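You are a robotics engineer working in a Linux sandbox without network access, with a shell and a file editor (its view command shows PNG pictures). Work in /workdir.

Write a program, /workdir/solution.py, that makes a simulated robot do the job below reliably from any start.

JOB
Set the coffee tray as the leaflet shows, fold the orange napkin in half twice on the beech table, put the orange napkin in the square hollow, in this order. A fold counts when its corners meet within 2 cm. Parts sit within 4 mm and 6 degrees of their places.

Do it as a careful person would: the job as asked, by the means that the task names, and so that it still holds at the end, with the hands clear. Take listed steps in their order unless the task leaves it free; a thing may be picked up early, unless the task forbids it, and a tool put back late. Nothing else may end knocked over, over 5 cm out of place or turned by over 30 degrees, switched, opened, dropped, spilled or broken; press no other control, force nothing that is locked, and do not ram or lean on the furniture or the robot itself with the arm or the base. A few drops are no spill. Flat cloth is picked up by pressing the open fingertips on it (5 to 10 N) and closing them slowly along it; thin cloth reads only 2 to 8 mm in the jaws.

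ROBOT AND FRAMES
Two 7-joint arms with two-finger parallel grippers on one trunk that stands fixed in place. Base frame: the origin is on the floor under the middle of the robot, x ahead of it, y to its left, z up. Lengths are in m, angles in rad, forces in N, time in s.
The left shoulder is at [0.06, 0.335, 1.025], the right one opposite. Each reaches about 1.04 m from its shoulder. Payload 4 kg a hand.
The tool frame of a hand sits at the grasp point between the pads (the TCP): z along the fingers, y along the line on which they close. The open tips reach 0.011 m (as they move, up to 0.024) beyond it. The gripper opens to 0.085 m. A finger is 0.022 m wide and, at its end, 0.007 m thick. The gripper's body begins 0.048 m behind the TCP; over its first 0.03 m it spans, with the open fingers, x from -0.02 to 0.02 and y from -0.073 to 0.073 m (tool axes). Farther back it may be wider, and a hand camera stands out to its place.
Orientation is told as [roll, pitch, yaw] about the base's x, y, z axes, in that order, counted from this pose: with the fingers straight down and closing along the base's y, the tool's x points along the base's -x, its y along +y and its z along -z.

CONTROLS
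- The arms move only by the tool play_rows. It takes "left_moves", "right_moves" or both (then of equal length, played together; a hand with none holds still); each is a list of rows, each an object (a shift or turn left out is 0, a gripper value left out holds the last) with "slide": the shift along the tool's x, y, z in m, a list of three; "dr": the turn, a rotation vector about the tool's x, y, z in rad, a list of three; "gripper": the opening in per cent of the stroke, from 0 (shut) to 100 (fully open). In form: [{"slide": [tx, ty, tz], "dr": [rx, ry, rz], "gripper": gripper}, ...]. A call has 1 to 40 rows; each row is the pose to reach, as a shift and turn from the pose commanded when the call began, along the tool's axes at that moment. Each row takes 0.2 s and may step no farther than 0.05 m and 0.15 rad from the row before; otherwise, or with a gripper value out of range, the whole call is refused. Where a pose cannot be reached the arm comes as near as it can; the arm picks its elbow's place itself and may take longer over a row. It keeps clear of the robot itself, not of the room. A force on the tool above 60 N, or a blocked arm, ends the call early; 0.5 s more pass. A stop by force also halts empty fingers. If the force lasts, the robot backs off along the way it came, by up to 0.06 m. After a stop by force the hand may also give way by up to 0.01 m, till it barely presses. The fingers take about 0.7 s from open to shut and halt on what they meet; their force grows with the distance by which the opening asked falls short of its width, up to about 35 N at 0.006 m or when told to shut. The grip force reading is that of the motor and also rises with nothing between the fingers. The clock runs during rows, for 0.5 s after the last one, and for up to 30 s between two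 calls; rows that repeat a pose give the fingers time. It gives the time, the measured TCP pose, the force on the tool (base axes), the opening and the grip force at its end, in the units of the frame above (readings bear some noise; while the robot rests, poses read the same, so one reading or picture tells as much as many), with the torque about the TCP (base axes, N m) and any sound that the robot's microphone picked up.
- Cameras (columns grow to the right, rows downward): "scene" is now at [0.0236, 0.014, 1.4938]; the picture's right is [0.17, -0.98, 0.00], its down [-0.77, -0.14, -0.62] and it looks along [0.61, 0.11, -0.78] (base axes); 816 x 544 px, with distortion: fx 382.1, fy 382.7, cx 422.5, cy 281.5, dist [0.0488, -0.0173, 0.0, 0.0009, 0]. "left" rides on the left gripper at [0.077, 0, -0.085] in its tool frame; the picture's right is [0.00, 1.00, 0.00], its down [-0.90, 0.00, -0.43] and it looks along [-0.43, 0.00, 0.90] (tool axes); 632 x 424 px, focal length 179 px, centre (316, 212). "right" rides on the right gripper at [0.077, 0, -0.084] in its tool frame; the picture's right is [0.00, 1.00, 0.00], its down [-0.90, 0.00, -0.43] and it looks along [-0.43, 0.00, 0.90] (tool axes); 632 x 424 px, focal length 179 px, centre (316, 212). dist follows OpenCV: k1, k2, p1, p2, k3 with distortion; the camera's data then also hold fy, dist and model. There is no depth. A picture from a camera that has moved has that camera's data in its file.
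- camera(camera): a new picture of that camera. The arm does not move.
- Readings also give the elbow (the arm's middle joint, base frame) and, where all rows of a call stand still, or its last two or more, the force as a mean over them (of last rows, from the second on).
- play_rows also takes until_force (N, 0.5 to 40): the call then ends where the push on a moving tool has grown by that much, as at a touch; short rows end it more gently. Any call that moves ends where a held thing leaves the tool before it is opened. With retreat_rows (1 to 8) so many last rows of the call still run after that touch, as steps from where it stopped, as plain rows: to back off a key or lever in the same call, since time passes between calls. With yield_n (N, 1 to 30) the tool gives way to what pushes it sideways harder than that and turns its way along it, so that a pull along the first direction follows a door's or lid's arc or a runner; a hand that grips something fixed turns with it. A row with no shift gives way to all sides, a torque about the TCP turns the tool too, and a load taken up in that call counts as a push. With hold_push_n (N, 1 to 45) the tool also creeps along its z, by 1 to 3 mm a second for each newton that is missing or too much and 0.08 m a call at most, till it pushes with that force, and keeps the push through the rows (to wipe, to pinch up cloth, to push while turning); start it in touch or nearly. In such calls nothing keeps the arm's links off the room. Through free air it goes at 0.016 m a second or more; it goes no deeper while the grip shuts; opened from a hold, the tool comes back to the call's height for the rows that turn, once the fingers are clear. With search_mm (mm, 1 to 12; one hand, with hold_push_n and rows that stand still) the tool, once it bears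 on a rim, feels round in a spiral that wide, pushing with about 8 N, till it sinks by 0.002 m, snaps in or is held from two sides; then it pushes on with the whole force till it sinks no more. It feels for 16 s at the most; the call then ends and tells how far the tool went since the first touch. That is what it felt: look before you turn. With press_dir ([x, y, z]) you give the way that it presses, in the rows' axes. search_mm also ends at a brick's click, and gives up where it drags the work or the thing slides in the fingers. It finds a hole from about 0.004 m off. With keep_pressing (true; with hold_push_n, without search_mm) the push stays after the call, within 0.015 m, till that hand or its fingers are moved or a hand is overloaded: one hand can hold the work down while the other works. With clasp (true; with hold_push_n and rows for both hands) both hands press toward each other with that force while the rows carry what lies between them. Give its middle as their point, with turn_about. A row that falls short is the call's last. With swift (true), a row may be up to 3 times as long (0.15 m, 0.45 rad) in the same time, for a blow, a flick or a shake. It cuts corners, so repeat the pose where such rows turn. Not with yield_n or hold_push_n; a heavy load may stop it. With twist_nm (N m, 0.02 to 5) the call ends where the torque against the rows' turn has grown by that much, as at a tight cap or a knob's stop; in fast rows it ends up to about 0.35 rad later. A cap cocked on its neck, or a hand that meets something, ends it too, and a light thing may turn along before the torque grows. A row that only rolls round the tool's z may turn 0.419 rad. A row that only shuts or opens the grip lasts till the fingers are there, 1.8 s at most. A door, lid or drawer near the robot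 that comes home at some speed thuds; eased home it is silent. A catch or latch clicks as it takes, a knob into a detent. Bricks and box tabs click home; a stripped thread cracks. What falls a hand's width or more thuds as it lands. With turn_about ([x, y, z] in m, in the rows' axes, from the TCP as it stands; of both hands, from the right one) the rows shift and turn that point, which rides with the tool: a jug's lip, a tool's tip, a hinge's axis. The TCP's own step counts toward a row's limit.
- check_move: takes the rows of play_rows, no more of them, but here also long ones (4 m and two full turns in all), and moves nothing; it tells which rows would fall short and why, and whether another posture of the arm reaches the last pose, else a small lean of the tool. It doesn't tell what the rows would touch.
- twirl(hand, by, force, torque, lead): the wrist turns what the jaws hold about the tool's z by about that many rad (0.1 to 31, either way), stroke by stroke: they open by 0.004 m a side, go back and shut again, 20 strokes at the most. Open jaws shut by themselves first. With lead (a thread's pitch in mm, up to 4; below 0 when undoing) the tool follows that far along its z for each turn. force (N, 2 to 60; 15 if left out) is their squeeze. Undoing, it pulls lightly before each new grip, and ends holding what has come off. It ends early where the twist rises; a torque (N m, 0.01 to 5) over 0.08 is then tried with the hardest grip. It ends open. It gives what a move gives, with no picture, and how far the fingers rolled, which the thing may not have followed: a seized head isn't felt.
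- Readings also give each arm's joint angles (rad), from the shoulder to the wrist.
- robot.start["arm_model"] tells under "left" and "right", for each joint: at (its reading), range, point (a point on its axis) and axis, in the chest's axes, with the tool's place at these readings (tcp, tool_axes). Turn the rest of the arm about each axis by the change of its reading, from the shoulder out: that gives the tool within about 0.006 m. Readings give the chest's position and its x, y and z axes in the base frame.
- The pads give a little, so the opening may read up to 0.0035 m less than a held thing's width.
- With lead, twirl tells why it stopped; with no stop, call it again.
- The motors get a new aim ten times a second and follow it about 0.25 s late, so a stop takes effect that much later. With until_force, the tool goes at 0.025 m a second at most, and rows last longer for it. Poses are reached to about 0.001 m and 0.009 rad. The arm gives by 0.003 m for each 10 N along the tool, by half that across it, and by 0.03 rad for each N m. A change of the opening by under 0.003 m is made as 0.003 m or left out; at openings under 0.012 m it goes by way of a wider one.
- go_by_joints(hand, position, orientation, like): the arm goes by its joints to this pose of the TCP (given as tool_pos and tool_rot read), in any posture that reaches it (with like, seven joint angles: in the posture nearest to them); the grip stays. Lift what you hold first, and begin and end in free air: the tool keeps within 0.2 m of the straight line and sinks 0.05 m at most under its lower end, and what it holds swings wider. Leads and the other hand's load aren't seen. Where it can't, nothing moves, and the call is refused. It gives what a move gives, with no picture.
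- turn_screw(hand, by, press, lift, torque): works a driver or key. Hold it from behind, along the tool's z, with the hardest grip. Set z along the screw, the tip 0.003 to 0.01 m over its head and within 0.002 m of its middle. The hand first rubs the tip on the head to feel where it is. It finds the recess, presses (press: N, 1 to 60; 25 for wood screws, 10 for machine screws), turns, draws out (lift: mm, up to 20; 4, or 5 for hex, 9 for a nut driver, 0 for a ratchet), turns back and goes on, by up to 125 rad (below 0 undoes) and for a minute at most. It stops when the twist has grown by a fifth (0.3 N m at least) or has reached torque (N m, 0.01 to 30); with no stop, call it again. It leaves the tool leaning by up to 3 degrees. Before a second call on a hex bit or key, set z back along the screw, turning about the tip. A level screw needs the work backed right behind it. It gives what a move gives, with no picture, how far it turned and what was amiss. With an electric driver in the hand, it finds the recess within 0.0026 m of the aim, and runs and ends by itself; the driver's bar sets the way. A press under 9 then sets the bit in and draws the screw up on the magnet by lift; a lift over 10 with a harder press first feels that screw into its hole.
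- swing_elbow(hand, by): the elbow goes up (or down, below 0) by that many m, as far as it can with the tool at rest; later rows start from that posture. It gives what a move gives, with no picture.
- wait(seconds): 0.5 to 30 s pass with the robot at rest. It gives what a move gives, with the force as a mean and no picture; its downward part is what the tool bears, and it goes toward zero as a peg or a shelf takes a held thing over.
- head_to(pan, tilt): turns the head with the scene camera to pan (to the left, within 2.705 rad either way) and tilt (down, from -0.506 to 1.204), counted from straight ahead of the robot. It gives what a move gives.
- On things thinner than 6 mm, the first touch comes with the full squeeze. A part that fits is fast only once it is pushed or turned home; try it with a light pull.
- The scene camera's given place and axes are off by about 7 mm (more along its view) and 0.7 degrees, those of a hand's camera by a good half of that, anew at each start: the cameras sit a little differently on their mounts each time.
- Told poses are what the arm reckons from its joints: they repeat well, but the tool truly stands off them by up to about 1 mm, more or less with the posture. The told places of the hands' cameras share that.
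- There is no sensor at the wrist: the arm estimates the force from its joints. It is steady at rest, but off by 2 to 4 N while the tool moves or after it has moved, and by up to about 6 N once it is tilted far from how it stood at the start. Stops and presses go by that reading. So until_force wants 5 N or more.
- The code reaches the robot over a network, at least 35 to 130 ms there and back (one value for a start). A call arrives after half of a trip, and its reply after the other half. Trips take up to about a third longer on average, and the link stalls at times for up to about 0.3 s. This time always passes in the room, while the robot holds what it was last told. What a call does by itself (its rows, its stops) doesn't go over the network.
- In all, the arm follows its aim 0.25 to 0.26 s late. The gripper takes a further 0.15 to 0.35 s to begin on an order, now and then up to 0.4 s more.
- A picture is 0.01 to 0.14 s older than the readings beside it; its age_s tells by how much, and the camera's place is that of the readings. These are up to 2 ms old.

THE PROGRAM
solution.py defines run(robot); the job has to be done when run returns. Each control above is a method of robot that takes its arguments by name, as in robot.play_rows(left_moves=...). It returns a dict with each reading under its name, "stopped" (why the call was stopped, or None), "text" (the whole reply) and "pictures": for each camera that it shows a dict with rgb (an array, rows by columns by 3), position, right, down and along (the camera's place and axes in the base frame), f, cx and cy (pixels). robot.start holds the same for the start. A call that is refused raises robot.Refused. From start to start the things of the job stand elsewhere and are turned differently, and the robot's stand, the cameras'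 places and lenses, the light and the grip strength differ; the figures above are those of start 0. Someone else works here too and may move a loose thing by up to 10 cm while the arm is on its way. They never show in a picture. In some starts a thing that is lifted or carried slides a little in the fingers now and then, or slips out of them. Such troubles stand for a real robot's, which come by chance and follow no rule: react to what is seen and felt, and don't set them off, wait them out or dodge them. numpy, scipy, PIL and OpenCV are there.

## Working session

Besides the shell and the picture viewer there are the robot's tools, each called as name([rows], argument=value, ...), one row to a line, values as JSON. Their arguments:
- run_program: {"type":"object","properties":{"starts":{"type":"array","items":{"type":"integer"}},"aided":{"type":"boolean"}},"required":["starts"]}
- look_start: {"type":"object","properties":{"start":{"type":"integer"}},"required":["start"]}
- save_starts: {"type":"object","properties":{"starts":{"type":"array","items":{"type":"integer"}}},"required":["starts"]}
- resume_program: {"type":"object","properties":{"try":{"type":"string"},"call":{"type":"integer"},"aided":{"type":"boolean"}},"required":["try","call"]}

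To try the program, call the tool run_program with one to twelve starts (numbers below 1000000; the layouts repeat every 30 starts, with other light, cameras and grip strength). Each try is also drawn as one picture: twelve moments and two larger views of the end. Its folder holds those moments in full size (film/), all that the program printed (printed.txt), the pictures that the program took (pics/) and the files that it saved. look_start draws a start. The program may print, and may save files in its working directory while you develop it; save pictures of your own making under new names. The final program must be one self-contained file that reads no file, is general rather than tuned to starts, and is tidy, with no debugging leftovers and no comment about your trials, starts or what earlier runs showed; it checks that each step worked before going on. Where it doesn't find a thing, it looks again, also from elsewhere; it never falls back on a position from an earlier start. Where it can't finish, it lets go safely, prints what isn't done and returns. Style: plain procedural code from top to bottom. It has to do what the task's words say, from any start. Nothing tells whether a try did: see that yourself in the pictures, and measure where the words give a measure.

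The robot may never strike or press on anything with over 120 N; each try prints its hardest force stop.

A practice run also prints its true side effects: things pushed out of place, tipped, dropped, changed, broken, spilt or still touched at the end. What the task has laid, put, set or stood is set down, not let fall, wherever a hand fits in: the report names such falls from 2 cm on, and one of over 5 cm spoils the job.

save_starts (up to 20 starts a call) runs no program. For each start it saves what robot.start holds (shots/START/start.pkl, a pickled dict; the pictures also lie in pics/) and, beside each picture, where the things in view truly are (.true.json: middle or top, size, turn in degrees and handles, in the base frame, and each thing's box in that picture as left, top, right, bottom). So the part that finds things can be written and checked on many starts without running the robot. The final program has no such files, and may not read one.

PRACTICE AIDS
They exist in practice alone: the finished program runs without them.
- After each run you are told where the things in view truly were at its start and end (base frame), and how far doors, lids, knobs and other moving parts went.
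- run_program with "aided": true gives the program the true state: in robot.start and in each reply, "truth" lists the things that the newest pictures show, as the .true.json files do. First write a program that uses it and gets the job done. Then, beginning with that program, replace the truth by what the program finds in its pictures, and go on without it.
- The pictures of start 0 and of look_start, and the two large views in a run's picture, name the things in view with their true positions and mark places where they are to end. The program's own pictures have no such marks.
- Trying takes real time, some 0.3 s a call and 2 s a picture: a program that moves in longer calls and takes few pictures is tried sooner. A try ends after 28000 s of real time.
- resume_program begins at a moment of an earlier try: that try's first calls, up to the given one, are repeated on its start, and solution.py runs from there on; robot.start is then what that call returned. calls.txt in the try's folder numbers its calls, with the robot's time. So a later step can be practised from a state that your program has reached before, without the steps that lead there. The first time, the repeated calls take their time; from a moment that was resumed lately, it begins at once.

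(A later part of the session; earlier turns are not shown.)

View /workdir/tmp/a.jpg

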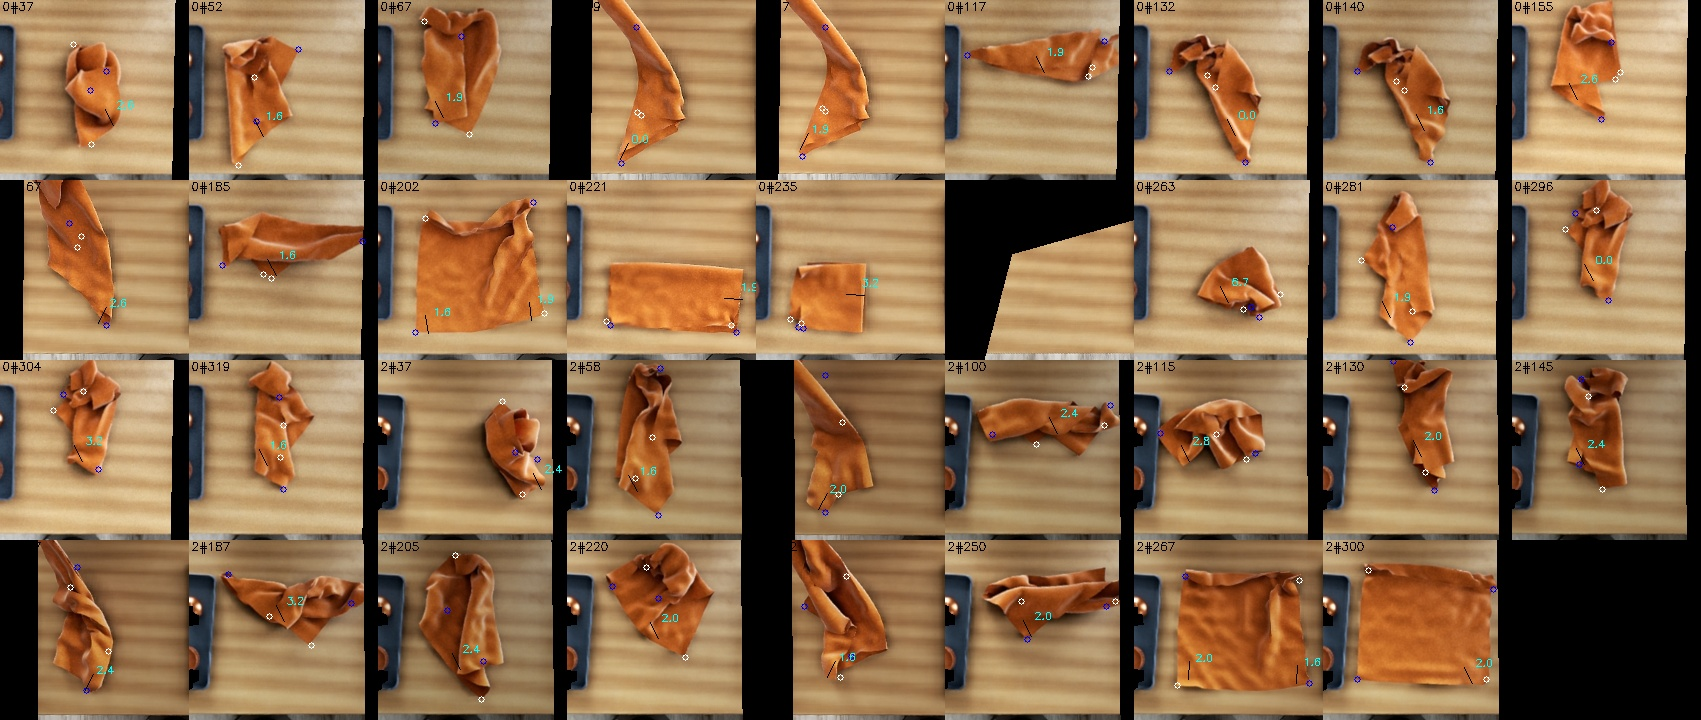

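```bash
cd /workdir && for s in 0 1 2 4 5 6 7 8 9 10 11 12; do [ -d runs/015_start$s ] && { echo "== $s"; awk '/^ *#[0-9]+/{match($0,/#[0-9]+/); k=substr($0,RSTART,RLENGTH)} /> fold_once|RESULT/{print k, $0}' runs/015_start$s/log.txt | cut -c1-130 | sed 's/ > fold_once.*/ fold_once/'; }; done
```

```text
== 0
#204  RESULT spread 2
#204  fold_once
#223  RESULT fold1 [76, 143, 1] [-8, -9, 2] [16, 12, 18] [-25, -290, 5] 0.012 0.024 0.04
#237  RESULT fold2 [73, 129, 1] [-13, -4, 0] [16, 19, -4] [-9, 7, 4] True 0.014 0.04
#248  RESULT put [87, -251, 9] [-13, -13, 0] [21, 28, -2] [-15, -8, 2] True 0.0032 0.012 0.05
#518  RESULT spread failed
== 1
#139  RESULT spread 1
#139  fold_once
#145  RESULT fold1 failed
#353  RESULT spread failed
== 2
#269  RESULT spread 3
#269  fold_once
#291  RESULT fold1 failed
#612  RESULT spread failed
== 4
#179  RESULT spread 2
#179  fold_once
#198  RESULT fold1 [59, 136, 1] [17, -4, 5] [7, 2, 4] [-7, -290, 0] 0.012 0.024 0.04
#212  RESULT fold2 [53, 119, 1] [7, 7, 0] [-6, -5, -1] [5, 40, 10] True 0.01 0.05
#223  RESULT put [103, -256, 8] [2, -2, 2] [1, 5, -2] [-3, 20, 11] True 0.0032 0.018 0.06
#392  RESULT spread 2
#392  fold_once
#414  RESULT fold1 failed
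== 5
#236  RESULT spread failed
#332  RESULT spread 1
#332  fold_once
#351  RESULT fold1 [67, 152, 9] [-3, -1, 0] [35, 38, -9] [-28, -282, 4] 0.022 0.024 0.036
#365  RESULT fold2 [62, 139, 1] [-6, 3, 0] [6, -13, -4] [12, 25, 25] True 0.014 0.04
#376  RESULT put [69, -262, 9] [-4, -4, 1] [18, 3, 10] [1, 11, 12] True 0.0044 0.012 0.05
== 6
#228  RESULT spread 2
#228  fold_once
#247  RESULT fold1 [70, 155, 1] [11, -6, 7] [23, -4, 1] [-32, -285, 0] 0.022 0.024 0.036
#261  RESULT fold2 [61, 146, 1] [0, -10, 6] [6, -8, -13] [7, 29, 29] True 0.014 0.04
#272  RESULT put [86, -245, 9] [-6, -20, 3] [-2, -1, -5] [-6, -6, 20] True 0.0104 0.018 0.06
#605  RESULT spread 3
#605  fold_once
#627  RESULT fold1 failed
== 7
#246  RESULT spread 2
#246  fold_once
#265  RESULT fold1 [57, 166, 5] [19, -5, -3] [-2, 11, 0] [-8, -293, -4] 0.008 0.024 0.036
#279  RESULT fold2 [58, 159, 4] [18, -6, -2] [41, 212, 23] [-27, -212, -2] True 0.01 0.05
#290  RESULT put [75, -241, 13] [2, -2, 1] [-6, 177, 9] [13, -175, -4] True 0.0032 0.018 0.06
#402  RESULT spread 1
#402  fold_once
#424  RESULT fold1 failed
== 8
#166  RESULT spread 2
#166  fold_once
#188  RESULT fold1 failed
#480  RESULT spread failed
== 10
#285  RESULT spread 3
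#285  fold_once
#304  RESULT fold1 [54, 161, 3] [4, -22, -1] [-3, 5, 13] [1, -289, -2] 0.022 0.024 0.036
#318  RESULT fold2 [54, 162, 2] [14, -19, 0] [-37, -3, 6] [9, 11, 3] True 0.01 0.05
#329  RESULT put [102, -234, 9] [11, -29, 1] [-23, 19, 6] [-3, -14, 2] True 0.0024 0.012 0.05
#634  RESULT spread failed
== 11
#362  RESULT spread 3
#362  fold_once
#381  RESULT fold1 [51, 140, 1] [7, -23, 4] [10, 13, 22] [2, -294, 2] 0.008 0.024 0.036
#395  RESULT fold2 [48, 126, 1] [5, -13, 1] [-14, 10, -13] [18, 14, 13] True 0.022 0.04
#406  RESULT put [81, -251, 9] [5, -20, 1] [-10, 16, -10] [18, 7, 10] True 0.0032 0.012 0.05
#491  RESULT spread 1
#491  fold_once
#510  RESULT fold1 [48, 135, 13] [18, 9, -6] [-4, 21, 0] [9, -283, -12] 0.012 0.024 0.04
#524  RESULT fold2 [46, 127, 8] [7, 5, -4] [-13, -1, -17] [10, 22, 19] True 0.014 0.04
#535  RESULT put [78, -274, 15] [2, -2, -1] [-5, -1, -5] [6, 14, 12] True 0.0036 0.018 0.06
```

```bash
cd /workdir && cat tmp/dev.py; sed -n 1,110p src/b_things.py
```

```text
import glob,pickle,time,sys
for f in sorted(glob.glob('/workdir/src/[a-w]_*.py')): exec(compile(open(f).read(),f,'exec'))
np.set_printoptions(suppress=True,linewidth=200,precision=4)
def load9(s):
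    p=pickle.load(open(f'/workdir/runs/009_start{s}/pics.pkl','rb')); world.update(axes=np.eye(3),origin=np.array([0,0,0.74])); V={}; th={}
    for n,q in p.items():
        world['now']=q['state']; V[n]=make_view(n[:-1],q); th.update({t['name']:t for t in q['truth']})
    for h in HANDS:
        v0=V[h+'0']; A=v0['axes'].T@v0['tool'][1]; b=v0['axes'].T@(v0['tool'][0]-v0['position'])
        for n,v in V.items():
            if n.startswith(h): v['tool']=v['position']+v['axes']@b,v['axes']@A
    return V,th
import json
def load_shot(s):
    st=pickle.load(open(f'/workdir/shots/{s}/start.pkl','rb')); world.update(axes=np.eye(3),origin=np.array([0,0,0.74]),now=st); th={}
    for f in glob.glob(f'/workdir/shots/{s}/pics/*.true.json'): th.update({t['name']:t for t in json.load(open(f))['things']})
    return {c:make_view(c,p) for c,p in st['pictures'].items()},th
NAMES={'holder':'copper cup holder','cup':'porcelain cup','dome':'copper dome','tumbler':'teal tumbler','dish':'brass sweet dish','sweet':'pink sweet','lid':'brass dish lid','tray':'walnut coffee tray','blue tray':'blue cup tray'}
def draw(view,pts,centre,half=45,zoom=4):
    c=project(view,centre); M=np.array([[zoom,0,-zoom*(c[0]-half)],[0,zoom,-zoom*(c[1]-half)]],float)
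    im=cv2.warpAffine(view['rgb'][...,::-1].copy(),M,(int(2*half*zoom),)*2,flags=cv2.INTER_CUBIC)
    for p in project(view,pts): cv2.circle(im,tuple(np.clip(M@[*p,1],-9999,9999).round().astype(int).tolist()),0,(0,255,0),-1)
    return im
def sheet(tiles,n,f='/workdir/tmp/a.png'):
    tiles=list(tiles)
    while len(tiles)%n: tiles.append(tiles[0]*0)
    cv2.imwrite(f,np.vstack([np.hstack(tiles[i:i+n]) for i in range(0,len(tiles),n)]))
def yaw(R): return round(np.degrees(np.arctan2(R[1,0],R[0,0])),1)
def loads(f):
    out=[]
    with open(f,'rb') as fh:
        while True:
            try: out.append(pickle.load(fh))
            except EOFError: return out
def load_run(d):
    d=glob.glob(f'/workdir/runs/{d}')[0]
    return loads(d+'/rec.pkl'),loads(d+'/worlds.pkl')
def restore(run,k):
    rec,ws=run; w=([w for w in ws if w[0]<=k] or ws[:1])[-1][2]
    world.clear(); world.update(pickle.loads(pickle.dumps(w))); world['now']=[r[2] for r in rec[:k+1] if 'left_tool_pos' in r[2]][-1]
def truth_at(run,k):
    th={}
    for r in run[0][:k+1]: th.update({t['name']:t for t in r[2].get('truth') or []})
    return th
def view_at(run,k,cal=True):
    rec=run[0]; c=rec[k][1]['camera']; p=dict(rec[k][2]['pictures'][c]); p['rgb']=cv2.imdecode(p['rgb'],1)
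    old=world.get('now'); world['now']=[r[2] for r in rec[:k+1] if 'left_tool_pos' in r[2]][-1]
    v=make_view(c,p); world['now']=old
    return prepared(remounted(v,world['mount'].get(c,np.zeros(6)))) if cal else v
def cams(run): return [k for k,r in enumerate(run[0]) if r[0]=='camera']


# ---------------------------------------------------------------- the things

TABLE_HEIGHT = 0.74
TABLE_SIZE = np.array([0.79, 1.19])
BLUE_TRAY_SIZE = np.array([0.25, 0.26])
TRAY_SIZE = np.array([0.3, 0.204])
TRAY_TOP = 0.016
HOLLOW_FLOOR = 0.008
SQUARE_MIDDLE = np.array([-0.048, 0.0, HOLLOW_FLOOR])
SQUARE_SIZE = np.array([0.188, 0.188])
# x, y and radius of the round hollows, in the coffee tray's frame.
HOLLOWS = {"holder": (0.0984, 0.066, 0.019), "tumbler": (0.0984, 0.004, 0.023), "dish": (0.0984, -0.0625, 0.027)}

# Ranges of log red/green, log green/blue and log brightness, counted from the table's own tint.
TINTS = {"holder": ((0.35, 0.0, -1.5), (1.9, 0.75, 0.1)), "cup": ((-0.28, -0.4, -2.2), (-0.04, -0.07, 0.5)),
         "dome": ((0.14, -0.02, -0.55), (0.75, 0.45, 0.35)), "tumbler": ((-2.0, -0.5, -1.6), (-0.5, 0.3, 0.1)),
         "dish": ((0.05, 0.45, -1.5), (0.85, 1.9, 0.25)), "sweet": ((-0.08, -0.52, -0.5), (0.33, -0.17, 0.5)),
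         "lid": ((-0.1, 0.33, -0.5), (0.24, 1.1, 0.4)), "blue tray": ((-0.65, -0.75, -1.6), (-0.24, -0.35, -0.1)),
         "tray": ((0.0, -0.25, -2.2), (0.35, 0.15, -0.35)), "napkin": ((0.22, 0.05, -0.6), (1.2, 0.8, 0.4)),
         "table": ((-0.1, -0.13, -0.6), (0.15, 0.25, 0.5))}

# The parts in the leaflet's order. Each is round: its section is given as (radius, height) in mm.
SECTIONS = {
    "holder": [(0, 0), (17, 0), (17, 9), (23.5, 10), (26.7, 19), (28.5, 38), (25.5, 38), (24, 14), (0, 14)],
    "cup": [(0, 0), (20.5, 0), (22.5, 3), (23.5, 42), (20.3, 42), (19.3, 3), (0, 3)],
    "dome": [(0, 0), (18, 0), (18, 6), (24.8, 6), (23.5, 9.5), (20, 14.5), (14, 20), (5, 24), (3.5, 26), (6, 28.5),
             (7, 32), (6.5, 35.5), (3.5, 38), (0, 39)],
    "tumbler": [(0, 0), (21.3, 0), (25, 75), (22.5, 75), (19.5, 10.5), (0, 10.5)],
    "dish": [(0, 0), (25, 0), (25, 9), (27.5, 12), (29.4, 34), (26, 34), (21, 9), (0, 9)],
    "sweet": [(0, 0), (19, 0), (19.2, 14.5), (17.5, 16), (0, 16)],
    "lid": [(0, 0), (24, 0), (24, 6), (29.3, 7), (29, 8.5), (18, 11.5), (4, 14), (4, 22), (8, 24), (8, 30), (5, 32),
            (0, 32)]}
SECTIONS = {name: np.array(section) / 1000 for name, section in SECTIONS.items()}
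# The tilts at which a part that has fallen over can come to rest.
LYING_TILTS = {"holder": (1.1, 1.5, np.pi), "cup": (1.55, np.pi), "dome": (2.15,), "tumbler": (1.52, np.pi),
               "dish": (1.48, np.pi), "sweet": (1.57,), "lid": (2.35,)}
# What a part sits in, how high over that thing's foot, and how far it sinks in.
SEATS = {"holder": ("tray", HOLLOW_FLOOR, 0.008), "cup": ("holder", 0.014, 0.024), "dome": ("cup", 0.036, 0.006),
         "tumbler": ("tray", HOLLOW_FLOOR, 0.008), "dish": ("tray", HOLLOW_FLOOR, 0.008),
         "sweet": ("dish", 0.009, 0.025), "lid": ("dish", 0.028, 0.006)}
LEVEL = np.eye(3)
SLIDE = np.eye(6)[:2] * 0.01
SLIDE_AND_SPIN = np.eye(6)[[0, 1, 5]] * [[0.01], [0.01], [0.05]]
ANY_WAY = np.diag([0.01, 0.01, 0.01, 0.1, 0.1, 0.1])


def ring(count):
    return np.array([direction(angle) for angle in np.arange(count) * 2 * np.pi / count])


def rectangle(size, step=0.006):
    """Points round a rectangle about the origin, with their tangents."""
    corners = np.array([[1, 1, 0], [-1, 1, 0], [-1, -1, 0], [1, -1, 0]]) * at_height(size, 0) / 2
    sides = [np.linspace(a, b, int(np.linalg.norm(b - a) / step) + 1)[1:-1]
             for a, b in zip(corners, np.roll(corners, -1, 0))]
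    return np.vstack(sides), np.vstack([unit(np.gradient(side, axis=0)) for side in sides])


def placed(place, points):
    return place[0] + points @ place[1].T


def outside_by(place, size, points, middle=np.zeros(3)):
    """How far points lie outside a rectangle; below zero within it."""
    return (np.abs((points - placed(place, middle)) @ place[1])[..., :2] - size / 2).max(-1)


def tinted(view, name, points):
    """At each point: whether the view shows the thing's tint there, and whether it shows the point at all."""
    low, high = np.array(TINTS[name]) + world["table tint"][view["camera"]]
    pixels = project(view, points)
    seen = sample(view["free"], pixels)
    return seen * sample(cv2.inRange(view["tint"], low, high), pixels) / 255, seen


def tint_map(views, name, points):
    """The share of the views that show the thing's tint at each point; steep views count most."""
    hits, total = 0.0, 1e-3
    for view in views:
        weight = unit(view["position"] - points)[..., 2] ** 4
        hit, seen = tinted(view, name, points)
        hits, total = hits + weight * hit, total + weight * seen
    return hits / total


def best_rectangle(evidence, points, size, angles, allowed=True):
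    """The place of the rectangle that has most evidence inside and least around it, and its score."""
    step = points[1, 0, 0] - points[0, 0, 0]
    span = np.arange(-(half := int(np.linalg.norm(size) / 2 / step) + 6), half + 1) * step
    best = (-np.inf, None)
    for angle in angles:
        gap = outside_by((np.zeros(3), turn(angle * UP)), size, grid(span, span, [0.0])[:, :, 0]) / step
        inner, outer = (gap < 0) * (1 + 4.0 * (gap > -6)), 1.0 * ((gap > 0) & (gap < 6))
        scores = cv2.filter2D(evidence.astype(np.float32), -1, inner / inner.sum() - outer / outer.sum(),
                              borderType=cv2.BORDER_CONSTANT) * allowed
        if scores.max() > best[0]:
            best = scores.max(), (at_height(points.reshape(-1, 3)[scores.argmax()], 0), turn(angle * UP))
    return best[::-1]


def table_grid(step, z):
    return grid(np.arange(-0.04, 0.5, step), np.arange(-0.62, 0.62, step), [z])[:, :, 0]


def set_frame(table, views=()):
    """Move the frame to the middle of the table's front edge, and the views with it."""
    middle, axes = table
    origin = middle - axes[:, 0] * TABLE_SIZE[0] / 2
```

```bash
cd /workdir && python3 tmp/strip.py 015 5 2:265:300 4:175:215 4:388:420 8:162:195
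```

```text
(no output)
```

View /workdir/tmp/a.jpg

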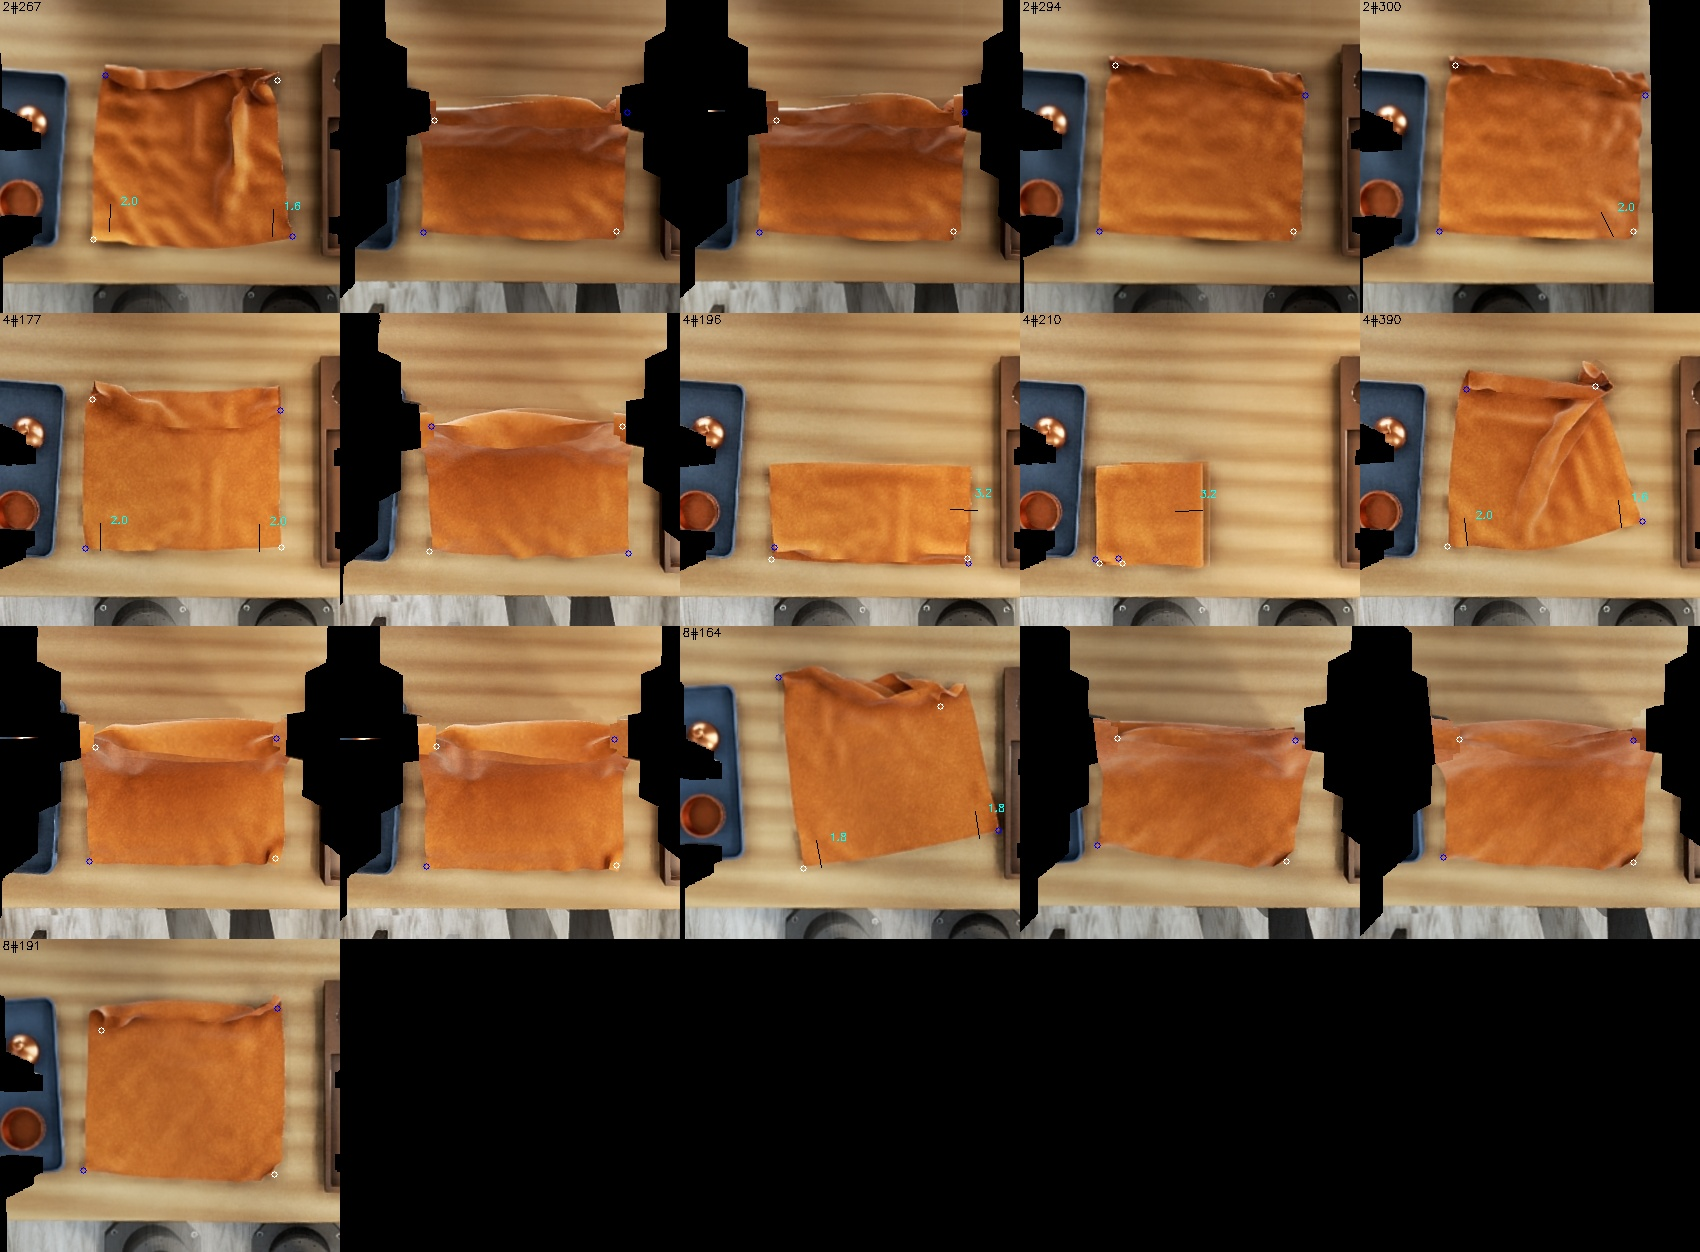

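```bash
cd /workdir && sed -n 1,215p src/c_parts.py
```

```text
# ---------------------------------------------------------------- getting about

TRAVEL_HEIGHT = 0.145
# The hands keep to the front half of the table, clear of the leaflet.
WORK_DEPTH = 0.38


def rest_pose(hand):
    return at_height(shoulder(hand) + 0.46 * direction(0.35 * SIDE[hand]), 0.26), tool_axes(0.0, 0.2)


def route(hand, position, axes):
    """The way to a pose over all that stands on the table."""
    here, turned = pose(hand)
    return [(at_height(here, max(here[2], TRAVEL_HEIGHT)), turned),
            (at_height(position, max(position[2], TRAVEL_HEIGHT)), axes), (position, axes)]


def make_room(hand, point):
    """Send the other hand to its rest if it is near where this one is to work."""
    other = OTHER[hand]
    here = pose(other)[0]
    if (here[1] - point[1]) * SIDE[other] < 0.36 and np.linalg.norm(here - rest_pose(other)[0]) > 0.02:
        move({other: route(other, *rest_pose(other))})


def travel(hand, position, axes):
    make_room(hand, position)
    if np.linalg.norm(pose(hand)[0] - position) > 0.002 or np.abs(pose(hand)[1] - axes).max() > 0.02:
        rise, *rest = route(hand, position, axes)
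        if rise[0][2] > pose(hand)[0][2] + 0.01:
            move({hand: [rise]})
        move({hand: rest}, opening=STROKE)


def nearer_hand(point):
    return min(HANDS, key=lambda hand: np.linalg.norm(point - shoulder(hand)))


def look_at(point, distance=0.3, hand=None):
    hand = hand or nearer_hand(point)
    travel(hand, *view_pose(hand, point, distance))
    return look(hand)


def survey():
    """Find the table, learn how the hand cameras sit, and find the trays, the napkin and the parts."""
    robot = world["robot"]
    pan, tilt = robot.start["head pan, tilt"]
    for offset in (0.0, 0.6, -0.6, 1.2, -1.2):
        world["now"] = robot.head_to(pan=pan + offset, tilt=tilt)
        if find_table(prepared(snapshot("scene"))):
            break
    else:
        return False
    shots = {hand: [] for hand in HANDS}
    targets = {hand: np.array([0.18, 0.26 * SIDE[hand], 0.0]) for hand in HANDS}
    sense = {hand: np.sign(winding(hand)) for hand in HANDS}
    for distance in (0.3, 0.35):
        for heading, tilt in ((2.7, 0.1), (1.9, 0.45), (1.1, 0.0), (0.2, 0.2), (-0.6, 0.45)):
            move({hand: [view_pose(hand, target, distance, bearing(hand, target) + sense[hand] * heading, tilt)]
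                  for hand, target in targets.items()}, opening=STROKE)
            for hand in HANDS:
                shots[hand].append(snapshot(hand))
        mounts = {hand: find_mount(shots[hand]) for hand in HANDS}
        if all(sure for _, sure in mounts.values()):
            break
    world["mount"] = {hand: mounts[hand][0] for hand in HANDS}
    views = {hand: [prepared(remounted(shot, world["mount"][hand])) for shot in shots[hand][-4:]] for hand in HANDS}
    world["table tint"] = {hand: table_tint(views[hand]) for hand in HANDS}
    settle_table(views["left"] + views["right"])
    return take_stock(views["left"][1:] + views["right"][1:])


def take_stock(views):
    """Find the trays, the napkin and the loose parts; look again, also from elsewhere, for what is missing."""
    for x, y in ((0.2, 0.25), (0.12, 0.2), (0.3, 0.36), (None, None)):
        if views and find_tray(views, "tray") and find_tray(views, "blue tray"):
            find_heap(views)
            for name in [name for name in SECTIONS if name not in world["set"]]:
                place, score = find_part(views, name)
                if score > 0.33:
                    world[name] = place
            return True
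        if x is not None:
            views = [look_at(np.array([x, y * SIDE[hand], 0.0])) for hand in HANDS]
    return False


def peek_position(target, axes, height):
    """Where the TCP is at this height when its camera sees the target past what the fingers hold."""
    start = target - 0.066 * axes[:, 0]
    return start + (height - start[2]) / axes[2, 2] * axes[:, 2]


def two_looks(hand, target, axes):
    """Two close views of a place, from side by side."""
    views = []
    for side in (-0.045, 0.045):
        position = peek_position(target, axes, TRAVEL_HEIGHT) + side * axes[:, 1]
        travel(hand, position, within_reach(hand, position, axes))
        views.append(look(hand))
    return views


def search_for(name, near):
    """Look for a part near a place, then all over the table, and see from close by how it lies."""
    world.pop(name, None)
    places = grid([0.12, 0.33], [-0.4, -0.15, 0.1, 0.35], [0.0]).reshape(-1, 3)
    for point in [at_height(near, 0.0)] + sorted(places, key=lambda place: np.linalg.norm(place - near)):
        views = [look_at(point, 0.27)]
        place, score = find_fallen(views, name, [seat(name), *likely_spots(views, name, 3)])
        if score > 0.3:
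            middle = placed(place, part_middle(name))
            hand = nearer_hand(middle)
            views = two_looks(hand, middle, view_pose(hand, middle, 0.22)[1])
            place, score = find_fallen(views, name, [seat(name), at_height(middle, ground_height(middle))])
            if score > 0.33:
                world[name] = place
                return True
    return False


# ---------------------------------------------------------------- setting the tray

# Where an upright part is held: height on its axis, how far the fingertips go past that, and its width there.
HOLDS = {"holder": (0.029, 0.013, 0.057), "cup": (0.038, 0.007, 0.047), "dome": (0.032, 0.006, 0.014),
         "tumbler": (0.062, 0.018, 0.05), "dish": (0.026, 0.011, 0.059), "sweet": (0.014, 0.005, 0.038),
         "lid": (0.027, 0.008, 0.016)}
JAW_ROOM = 0.015


def hold_of(name):
    if world[name][1][2, 2] > 0.8:
        return HOLDS[name]
    return 1.2 * part_middle(name)[2], 0.006, 2 * SECTIONS[name][:, 0].max()


def obstacles(*but):
    """Points on the tops of the table, the trays, the heaped napkin and the parts."""
    ground = table_grid(0.008, 0.0).reshape(-1, 3)
    ground[:, 2] = ground_height(ground)
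    rim = placed(world["blue tray"], rectangle(BLUE_TRAY_SIZE - 0.004)[0] + 0.014 * UP)
    parts = [placed(world[name], SURFACES[name]) for name in SECTIONS if name in world and name not in but]
    return np.vstack([ground, rim, world["heap"], *parts])


def around(point, cloud):
    return cloud[np.linalg.norm(cloud - point, axis=1) < 0.25]


def clearance(position, axes, opening, cloud, enough=0.01):
    """The least gap between the gripper and the points, up to what is enough."""
    local = (cloud - position) @ axes
    boxes = gripper_boxes(opening)
    local = local[((local > boxes.min((0, 1)) - enough) & (local < boxes.max((0, 1)) + enough)).all(1), None]
    return np.maximum(boxes[:, 0] - local, local - boxes[:, 1]).max(-1).min(initial=enough)


def merit_of(hand, position, axes, opening, cloud):
    """How good a pose is to work in: in reach, clear of things, little twisted and leaning away from the shoulder."""
    ahead = direction(bearing(hand, position))
    twist = pose_numbers(hand, position, axes)[6] - bearing(hand, position)
    if abs(twist) > 2.7 or not all(reaches(hand, at_height(position, z), axes) for z in (position[2], TRAVEL_HEIGHT)):
        return -np.inf
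    gap, lean = clearance(position, axes, opening, cloud), at_height(axes[:, 2], 0.0)
    awry = np.linalg.norm(lean) * (np.linalg.norm(lean) - lean @ ahead)
    return 400 * min(gap, 0.004) + 100 * gap - 0.1 * twist ** 2 - 3 * awry


def grasp(name, place, axes):
    """The TCP's position for holding the part at this place, and the part's place in the tool frame."""
    height, depth, span = hold_of(name)
    position = placed(place, height * UP) - (tip_length(span) - depth) * axes[:, 2]
    return position, ((place[0] - position) @ axes, axes.T @ place[1])


def put_position(name, held, spot, axes):
    """The TCP's position at which the held part touches down on the spot."""
    return resting(name, spot, axes @ held[1])[0] - axes @ held[0]


def plan_carry(hand, name, goal):
    """How the hand best takes a level part to the goal: (hand, goal, axes to pick, axes to put), and its merit."""
    cloud = obstacles(name, SEATS[name][0])
    spots = world[name][0], goal + 0.016 * UP * (name == "sweet")
    clouds, plans = [around(spot, cloud) for spot in spots], []
    for tilt in np.arange(0.0, 0.75, 0.07):
        ends = []
        for spot, near in zip(spots, clouds):
            choices = [tool_axes(bearing(hand, spot) + twist, tilt) for twist in np.arange(-1.6, 2.1, 0.1)]
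            ends.append(best_of((axes, merit_of(hand, grasp(name, (spot, LEVEL), axes)[0], axes,
                                                HOLDS[name][2] + JAW_ROOM, near)) for axes in choices))
        plans.append(((hand, goal, ends[0][0], ends[1][0]), ends[0][1] + ends[1][1] - 0.5 * tilt - 4 * tilt ** 2))
    return best_of(plans)


def plan_righting(hand, name, goal):
    """Like plan_carry, for a tilted or fallen part that is to be set down as nearly upright as can be."""
    cloud, opening, axis = obstacles(name), hold_of(name)[2] + JAW_ROOM, world[name][1][:, 2]
    near, picks = around(world[name][0], cloud) - 0.002 * UP, []
    for offset, tilt, side in itertools.product(np.arange(-0.8, 0.9, 0.4), np.arange(0.05, 1.1, 0.125), (-1, 1)):
        along = tool_axes(bearing(hand, world[name][0]) + offset, tilt)[:, 2]
        across = side * unit(np.cross(along, axis))
        axes = np.column_stack([np.cross(across, along), across, along])
        merit = merit_of(hand, grasp(name, world[name], axes)[0], axes, opening, near)
        picks.append((axes, merit - 2 * np.arccos(-along @ axis) - tilt ** 2 + 0.3 * side))
    pick_axes, pick_merit = best_of(picks)
    held = grasp(name, world[name], pick_axes)[1]
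    needed = np.arctan2(held[1][0, 2], -held[1][2, 2])
    near, puts = around(goal, cloud) - 0.004 * UP, []
    for most, heading in itertools.product((0.65, 0.8, 0.95, 1.1), np.arange(0, 2 * np.pi, 0.2)):
        axes = tool_axes(heading, np.clip(needed, -most, most))
```

```bash
cd /workdir && grep -h -i "stopped" runs/015_start*/log.txt | cut -c1-330 | head; grep -n -A14 "> fold_once" runs/015_start4/log.txt | cut -c1-220 | head -24
```

```text
    #119 t196/584  L2 [103.3, 54.0, 47.6] R(h-1.10 t0.30) F[1, -1, 4] w0.0 MISS4 stopped in row 2 (left hand): the held thing left the tool; the commanded pose is now the measured one
    #193 t330/1061  L2 [112.0, 2.5, 49.4] R(h-1.10 t0.31) F[1, 0, 1] w0.0 stopped in row 2 (left hand): the held thing left the tool; the commanded pose is now the measured one
    #66 t105/230  L2 [89.7, 113.3, 47.3] R(h-1.10 t0.30) F[0, 0, -2] w0.8 MISS5 stopped in row 2 (left hand): the held thing left the tool; the commanded pose is now the measured one
   #73 t121/306  R17 [150.2, -199.8, 216.4] R(h1.57 t0.35) F[0, 0, 2] w39.6 stopped in row 17 (left hand): the held thing left the tool; the commanded pose is now the measured one
    #76 t124/311  R14 [143.9, -180.5, 207.0] R(h1.53 t0.34) F[0, 1, 4] w39.6 MISS306 stopped in row 1 (left hand): the held thing left the tool; the commanded pose is now the measured one
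    #111 t187/454  L2 [96.3, -85.6, 48.7] R(h-1.10 t0.30) F[1, -1, -2] w0.0 MISS4 stopped in row 2 (left hand): the held thing left the tool; the commanded pose is now the measured one
    #386 t733/2375  L2 [136.8, -16.5, 45.6] R(h-1.10 t0.30) F[0, 0, -2] w0.0 MISS7 stopped in row 2 (left hand): the held thing left the tool; the commanded pose is now the measured one
    #492 t945/3226  R2 [131.5, 43.2, 49.2] R(h1.10 t0.30) F[0, 1, 2] w0.0 MISS4 stopped in row 2 (right hand): the held thing left the tool; the commanded pose is now the measured one
295: > fold_once ({left:[0.0756, 0.1498, 0.0], right:[0.0781, -0.1385, 0.0]}) 
296-  > pinch ({left:[0.0878, 0.126, 0.0], right:[0.0899, -0.1144, 0.0]}, {left:-1.5622, right:1.5794}, 0.0400) 
297-   #180 t286/954  L10 [87.8, 132.3, 29.2] R(h-1.56 t0.30) F[3, 0, 0] w39.6 R10 [90.3, -120.5, 29.1] R(h1.59 t0.31) F[-1, -2, 0] w39.6 
298-   #181 t290/967  L8 [90.7, 130.1, 26.8] R(h-1.56 t0.30) F[1, 2, 8] w2.0 MISS4 R8 [89.9, -117.8, 26.3] R(h1.58 t0.30) F[-2, -1, 7] w2.0 
299-      TRUE napkin [[260, -143, 2], [282, 137, 11], [90, 145, 2], [85, -139, 1]] 0.75 top 0.021 {}
300-   #182 t291/973  L2 [88.1, 129.9, 46.2] R(h-1.56 t0.30) F[4, 0, 0] w2.0 MISS6 R2 [90.4, -118.9, 46.9] R(h1.58 t0.30) F[0, -1, -1] w2.0 MISS5 
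301-      TRUE napkin [[258, -143, 2], [280, 137, 11], [87, 145, 22], [87, -141, 22]] 0.73 top 0.035 {}
302-  < pinch  True  
303-  > comb ((left, right), 0.2650) 
304-   #183 t292/978  L2 [87.6, 130.2, 126.0] R(h-1.56 t0.30) F[3, 1, -1] w2.0 R2 [90.2, -119.5, 126.7] R(h1.58 t0.30) F[0, 0, -1] w2.0 
305-      TRUE napkin [[213, -143, 2], [237, 135, 11], [87, 146, 101], [88, -142, 102]] 0.59 top 0.115 {}
306-   #184 t295/988  L6 [60.1, 120.3, 329.8] R(h-1.57 t0.30) F[2, 1, -1] w2.0 R6 [59.5, -124.3, 331.4] R(h1.57 t0.30) F[0, -2, 1] w2.0 
307-      TRUE napkin [[84, -148, 54], [79, 132, 48], [60, 135, 305], [58, -146, 307]] 0.11 top 0.320 {}
308-   #185 t298/1000  L9 [-70.2, 120.1, 147.6] R(h-1.57 t0.30) F[2, 0, 0] w2.0 R9 [-69.9, -123.2, 145.9] R(h1.57 t0.30) F[0, 0, 2] w2.0 
309-      TRUE napkin [[-52, -146, -133], [-59, 137, -135], [-71, 136, 123], [-71, -145, 122]] 0.11 top 0.136 {}
--
678: > fold_once ({left:[0.0779, 0.1403, 0.0], right:[0.1085, -0.1407, 0.0]}) 
679-  > pinch ({left:[0.0984, 0.1184, 0.0], right:[0.1238, -0.1149, 0.0]}, {left:-1.4624, right:1.6792}, 0.0300) 
680-   #393 t682/2365  L9 [96.6, 125.4, 29.5] R(h-1.47 t0.31) F[2, -1, -1] w30.4 R9 [124.5, -122.1, 28.7] R(h1.68 t0.30) F[-1, -1, 1] w30.0 
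681-      TRUE napkin [[115, -145, 3], [312, -75, 40], [308, 114, 10], [78, 143, 1]] 0.72 top 0.040 {}
682-   #394 t690/2391  L8 [98.2, 122.5, 26.9] R(h-1.46 t0.30) F[1, 2, 8] w2.0 MISS4 R8 [126.0, -118.7, 26.7] R(h1.67 t0.31) F[1, -1, 6] w6.0 MISS4 
683-      TRUE napkin [[123, -133, 7], [301, -57, 31], [294, 125, 8], [80, 134, 5]] 0.64 top 0.039 {}
684-   #395 t692/2396  L2 [97.5, 123.1, 47.1] R(h-1.46 t0.30) F[2, 1, 1] w2.0 MISS5 R2 [123.8, -119.7, 46.1] R(h1.67 t0.30) F[-1, 0, -2] w1.6 MISS6 
685-      TRUE napkin [[125, -133, 26], [299, -57, 31], [294, 125, 8], [84, 134, 10]] 0.66 top 0.039 {}
```

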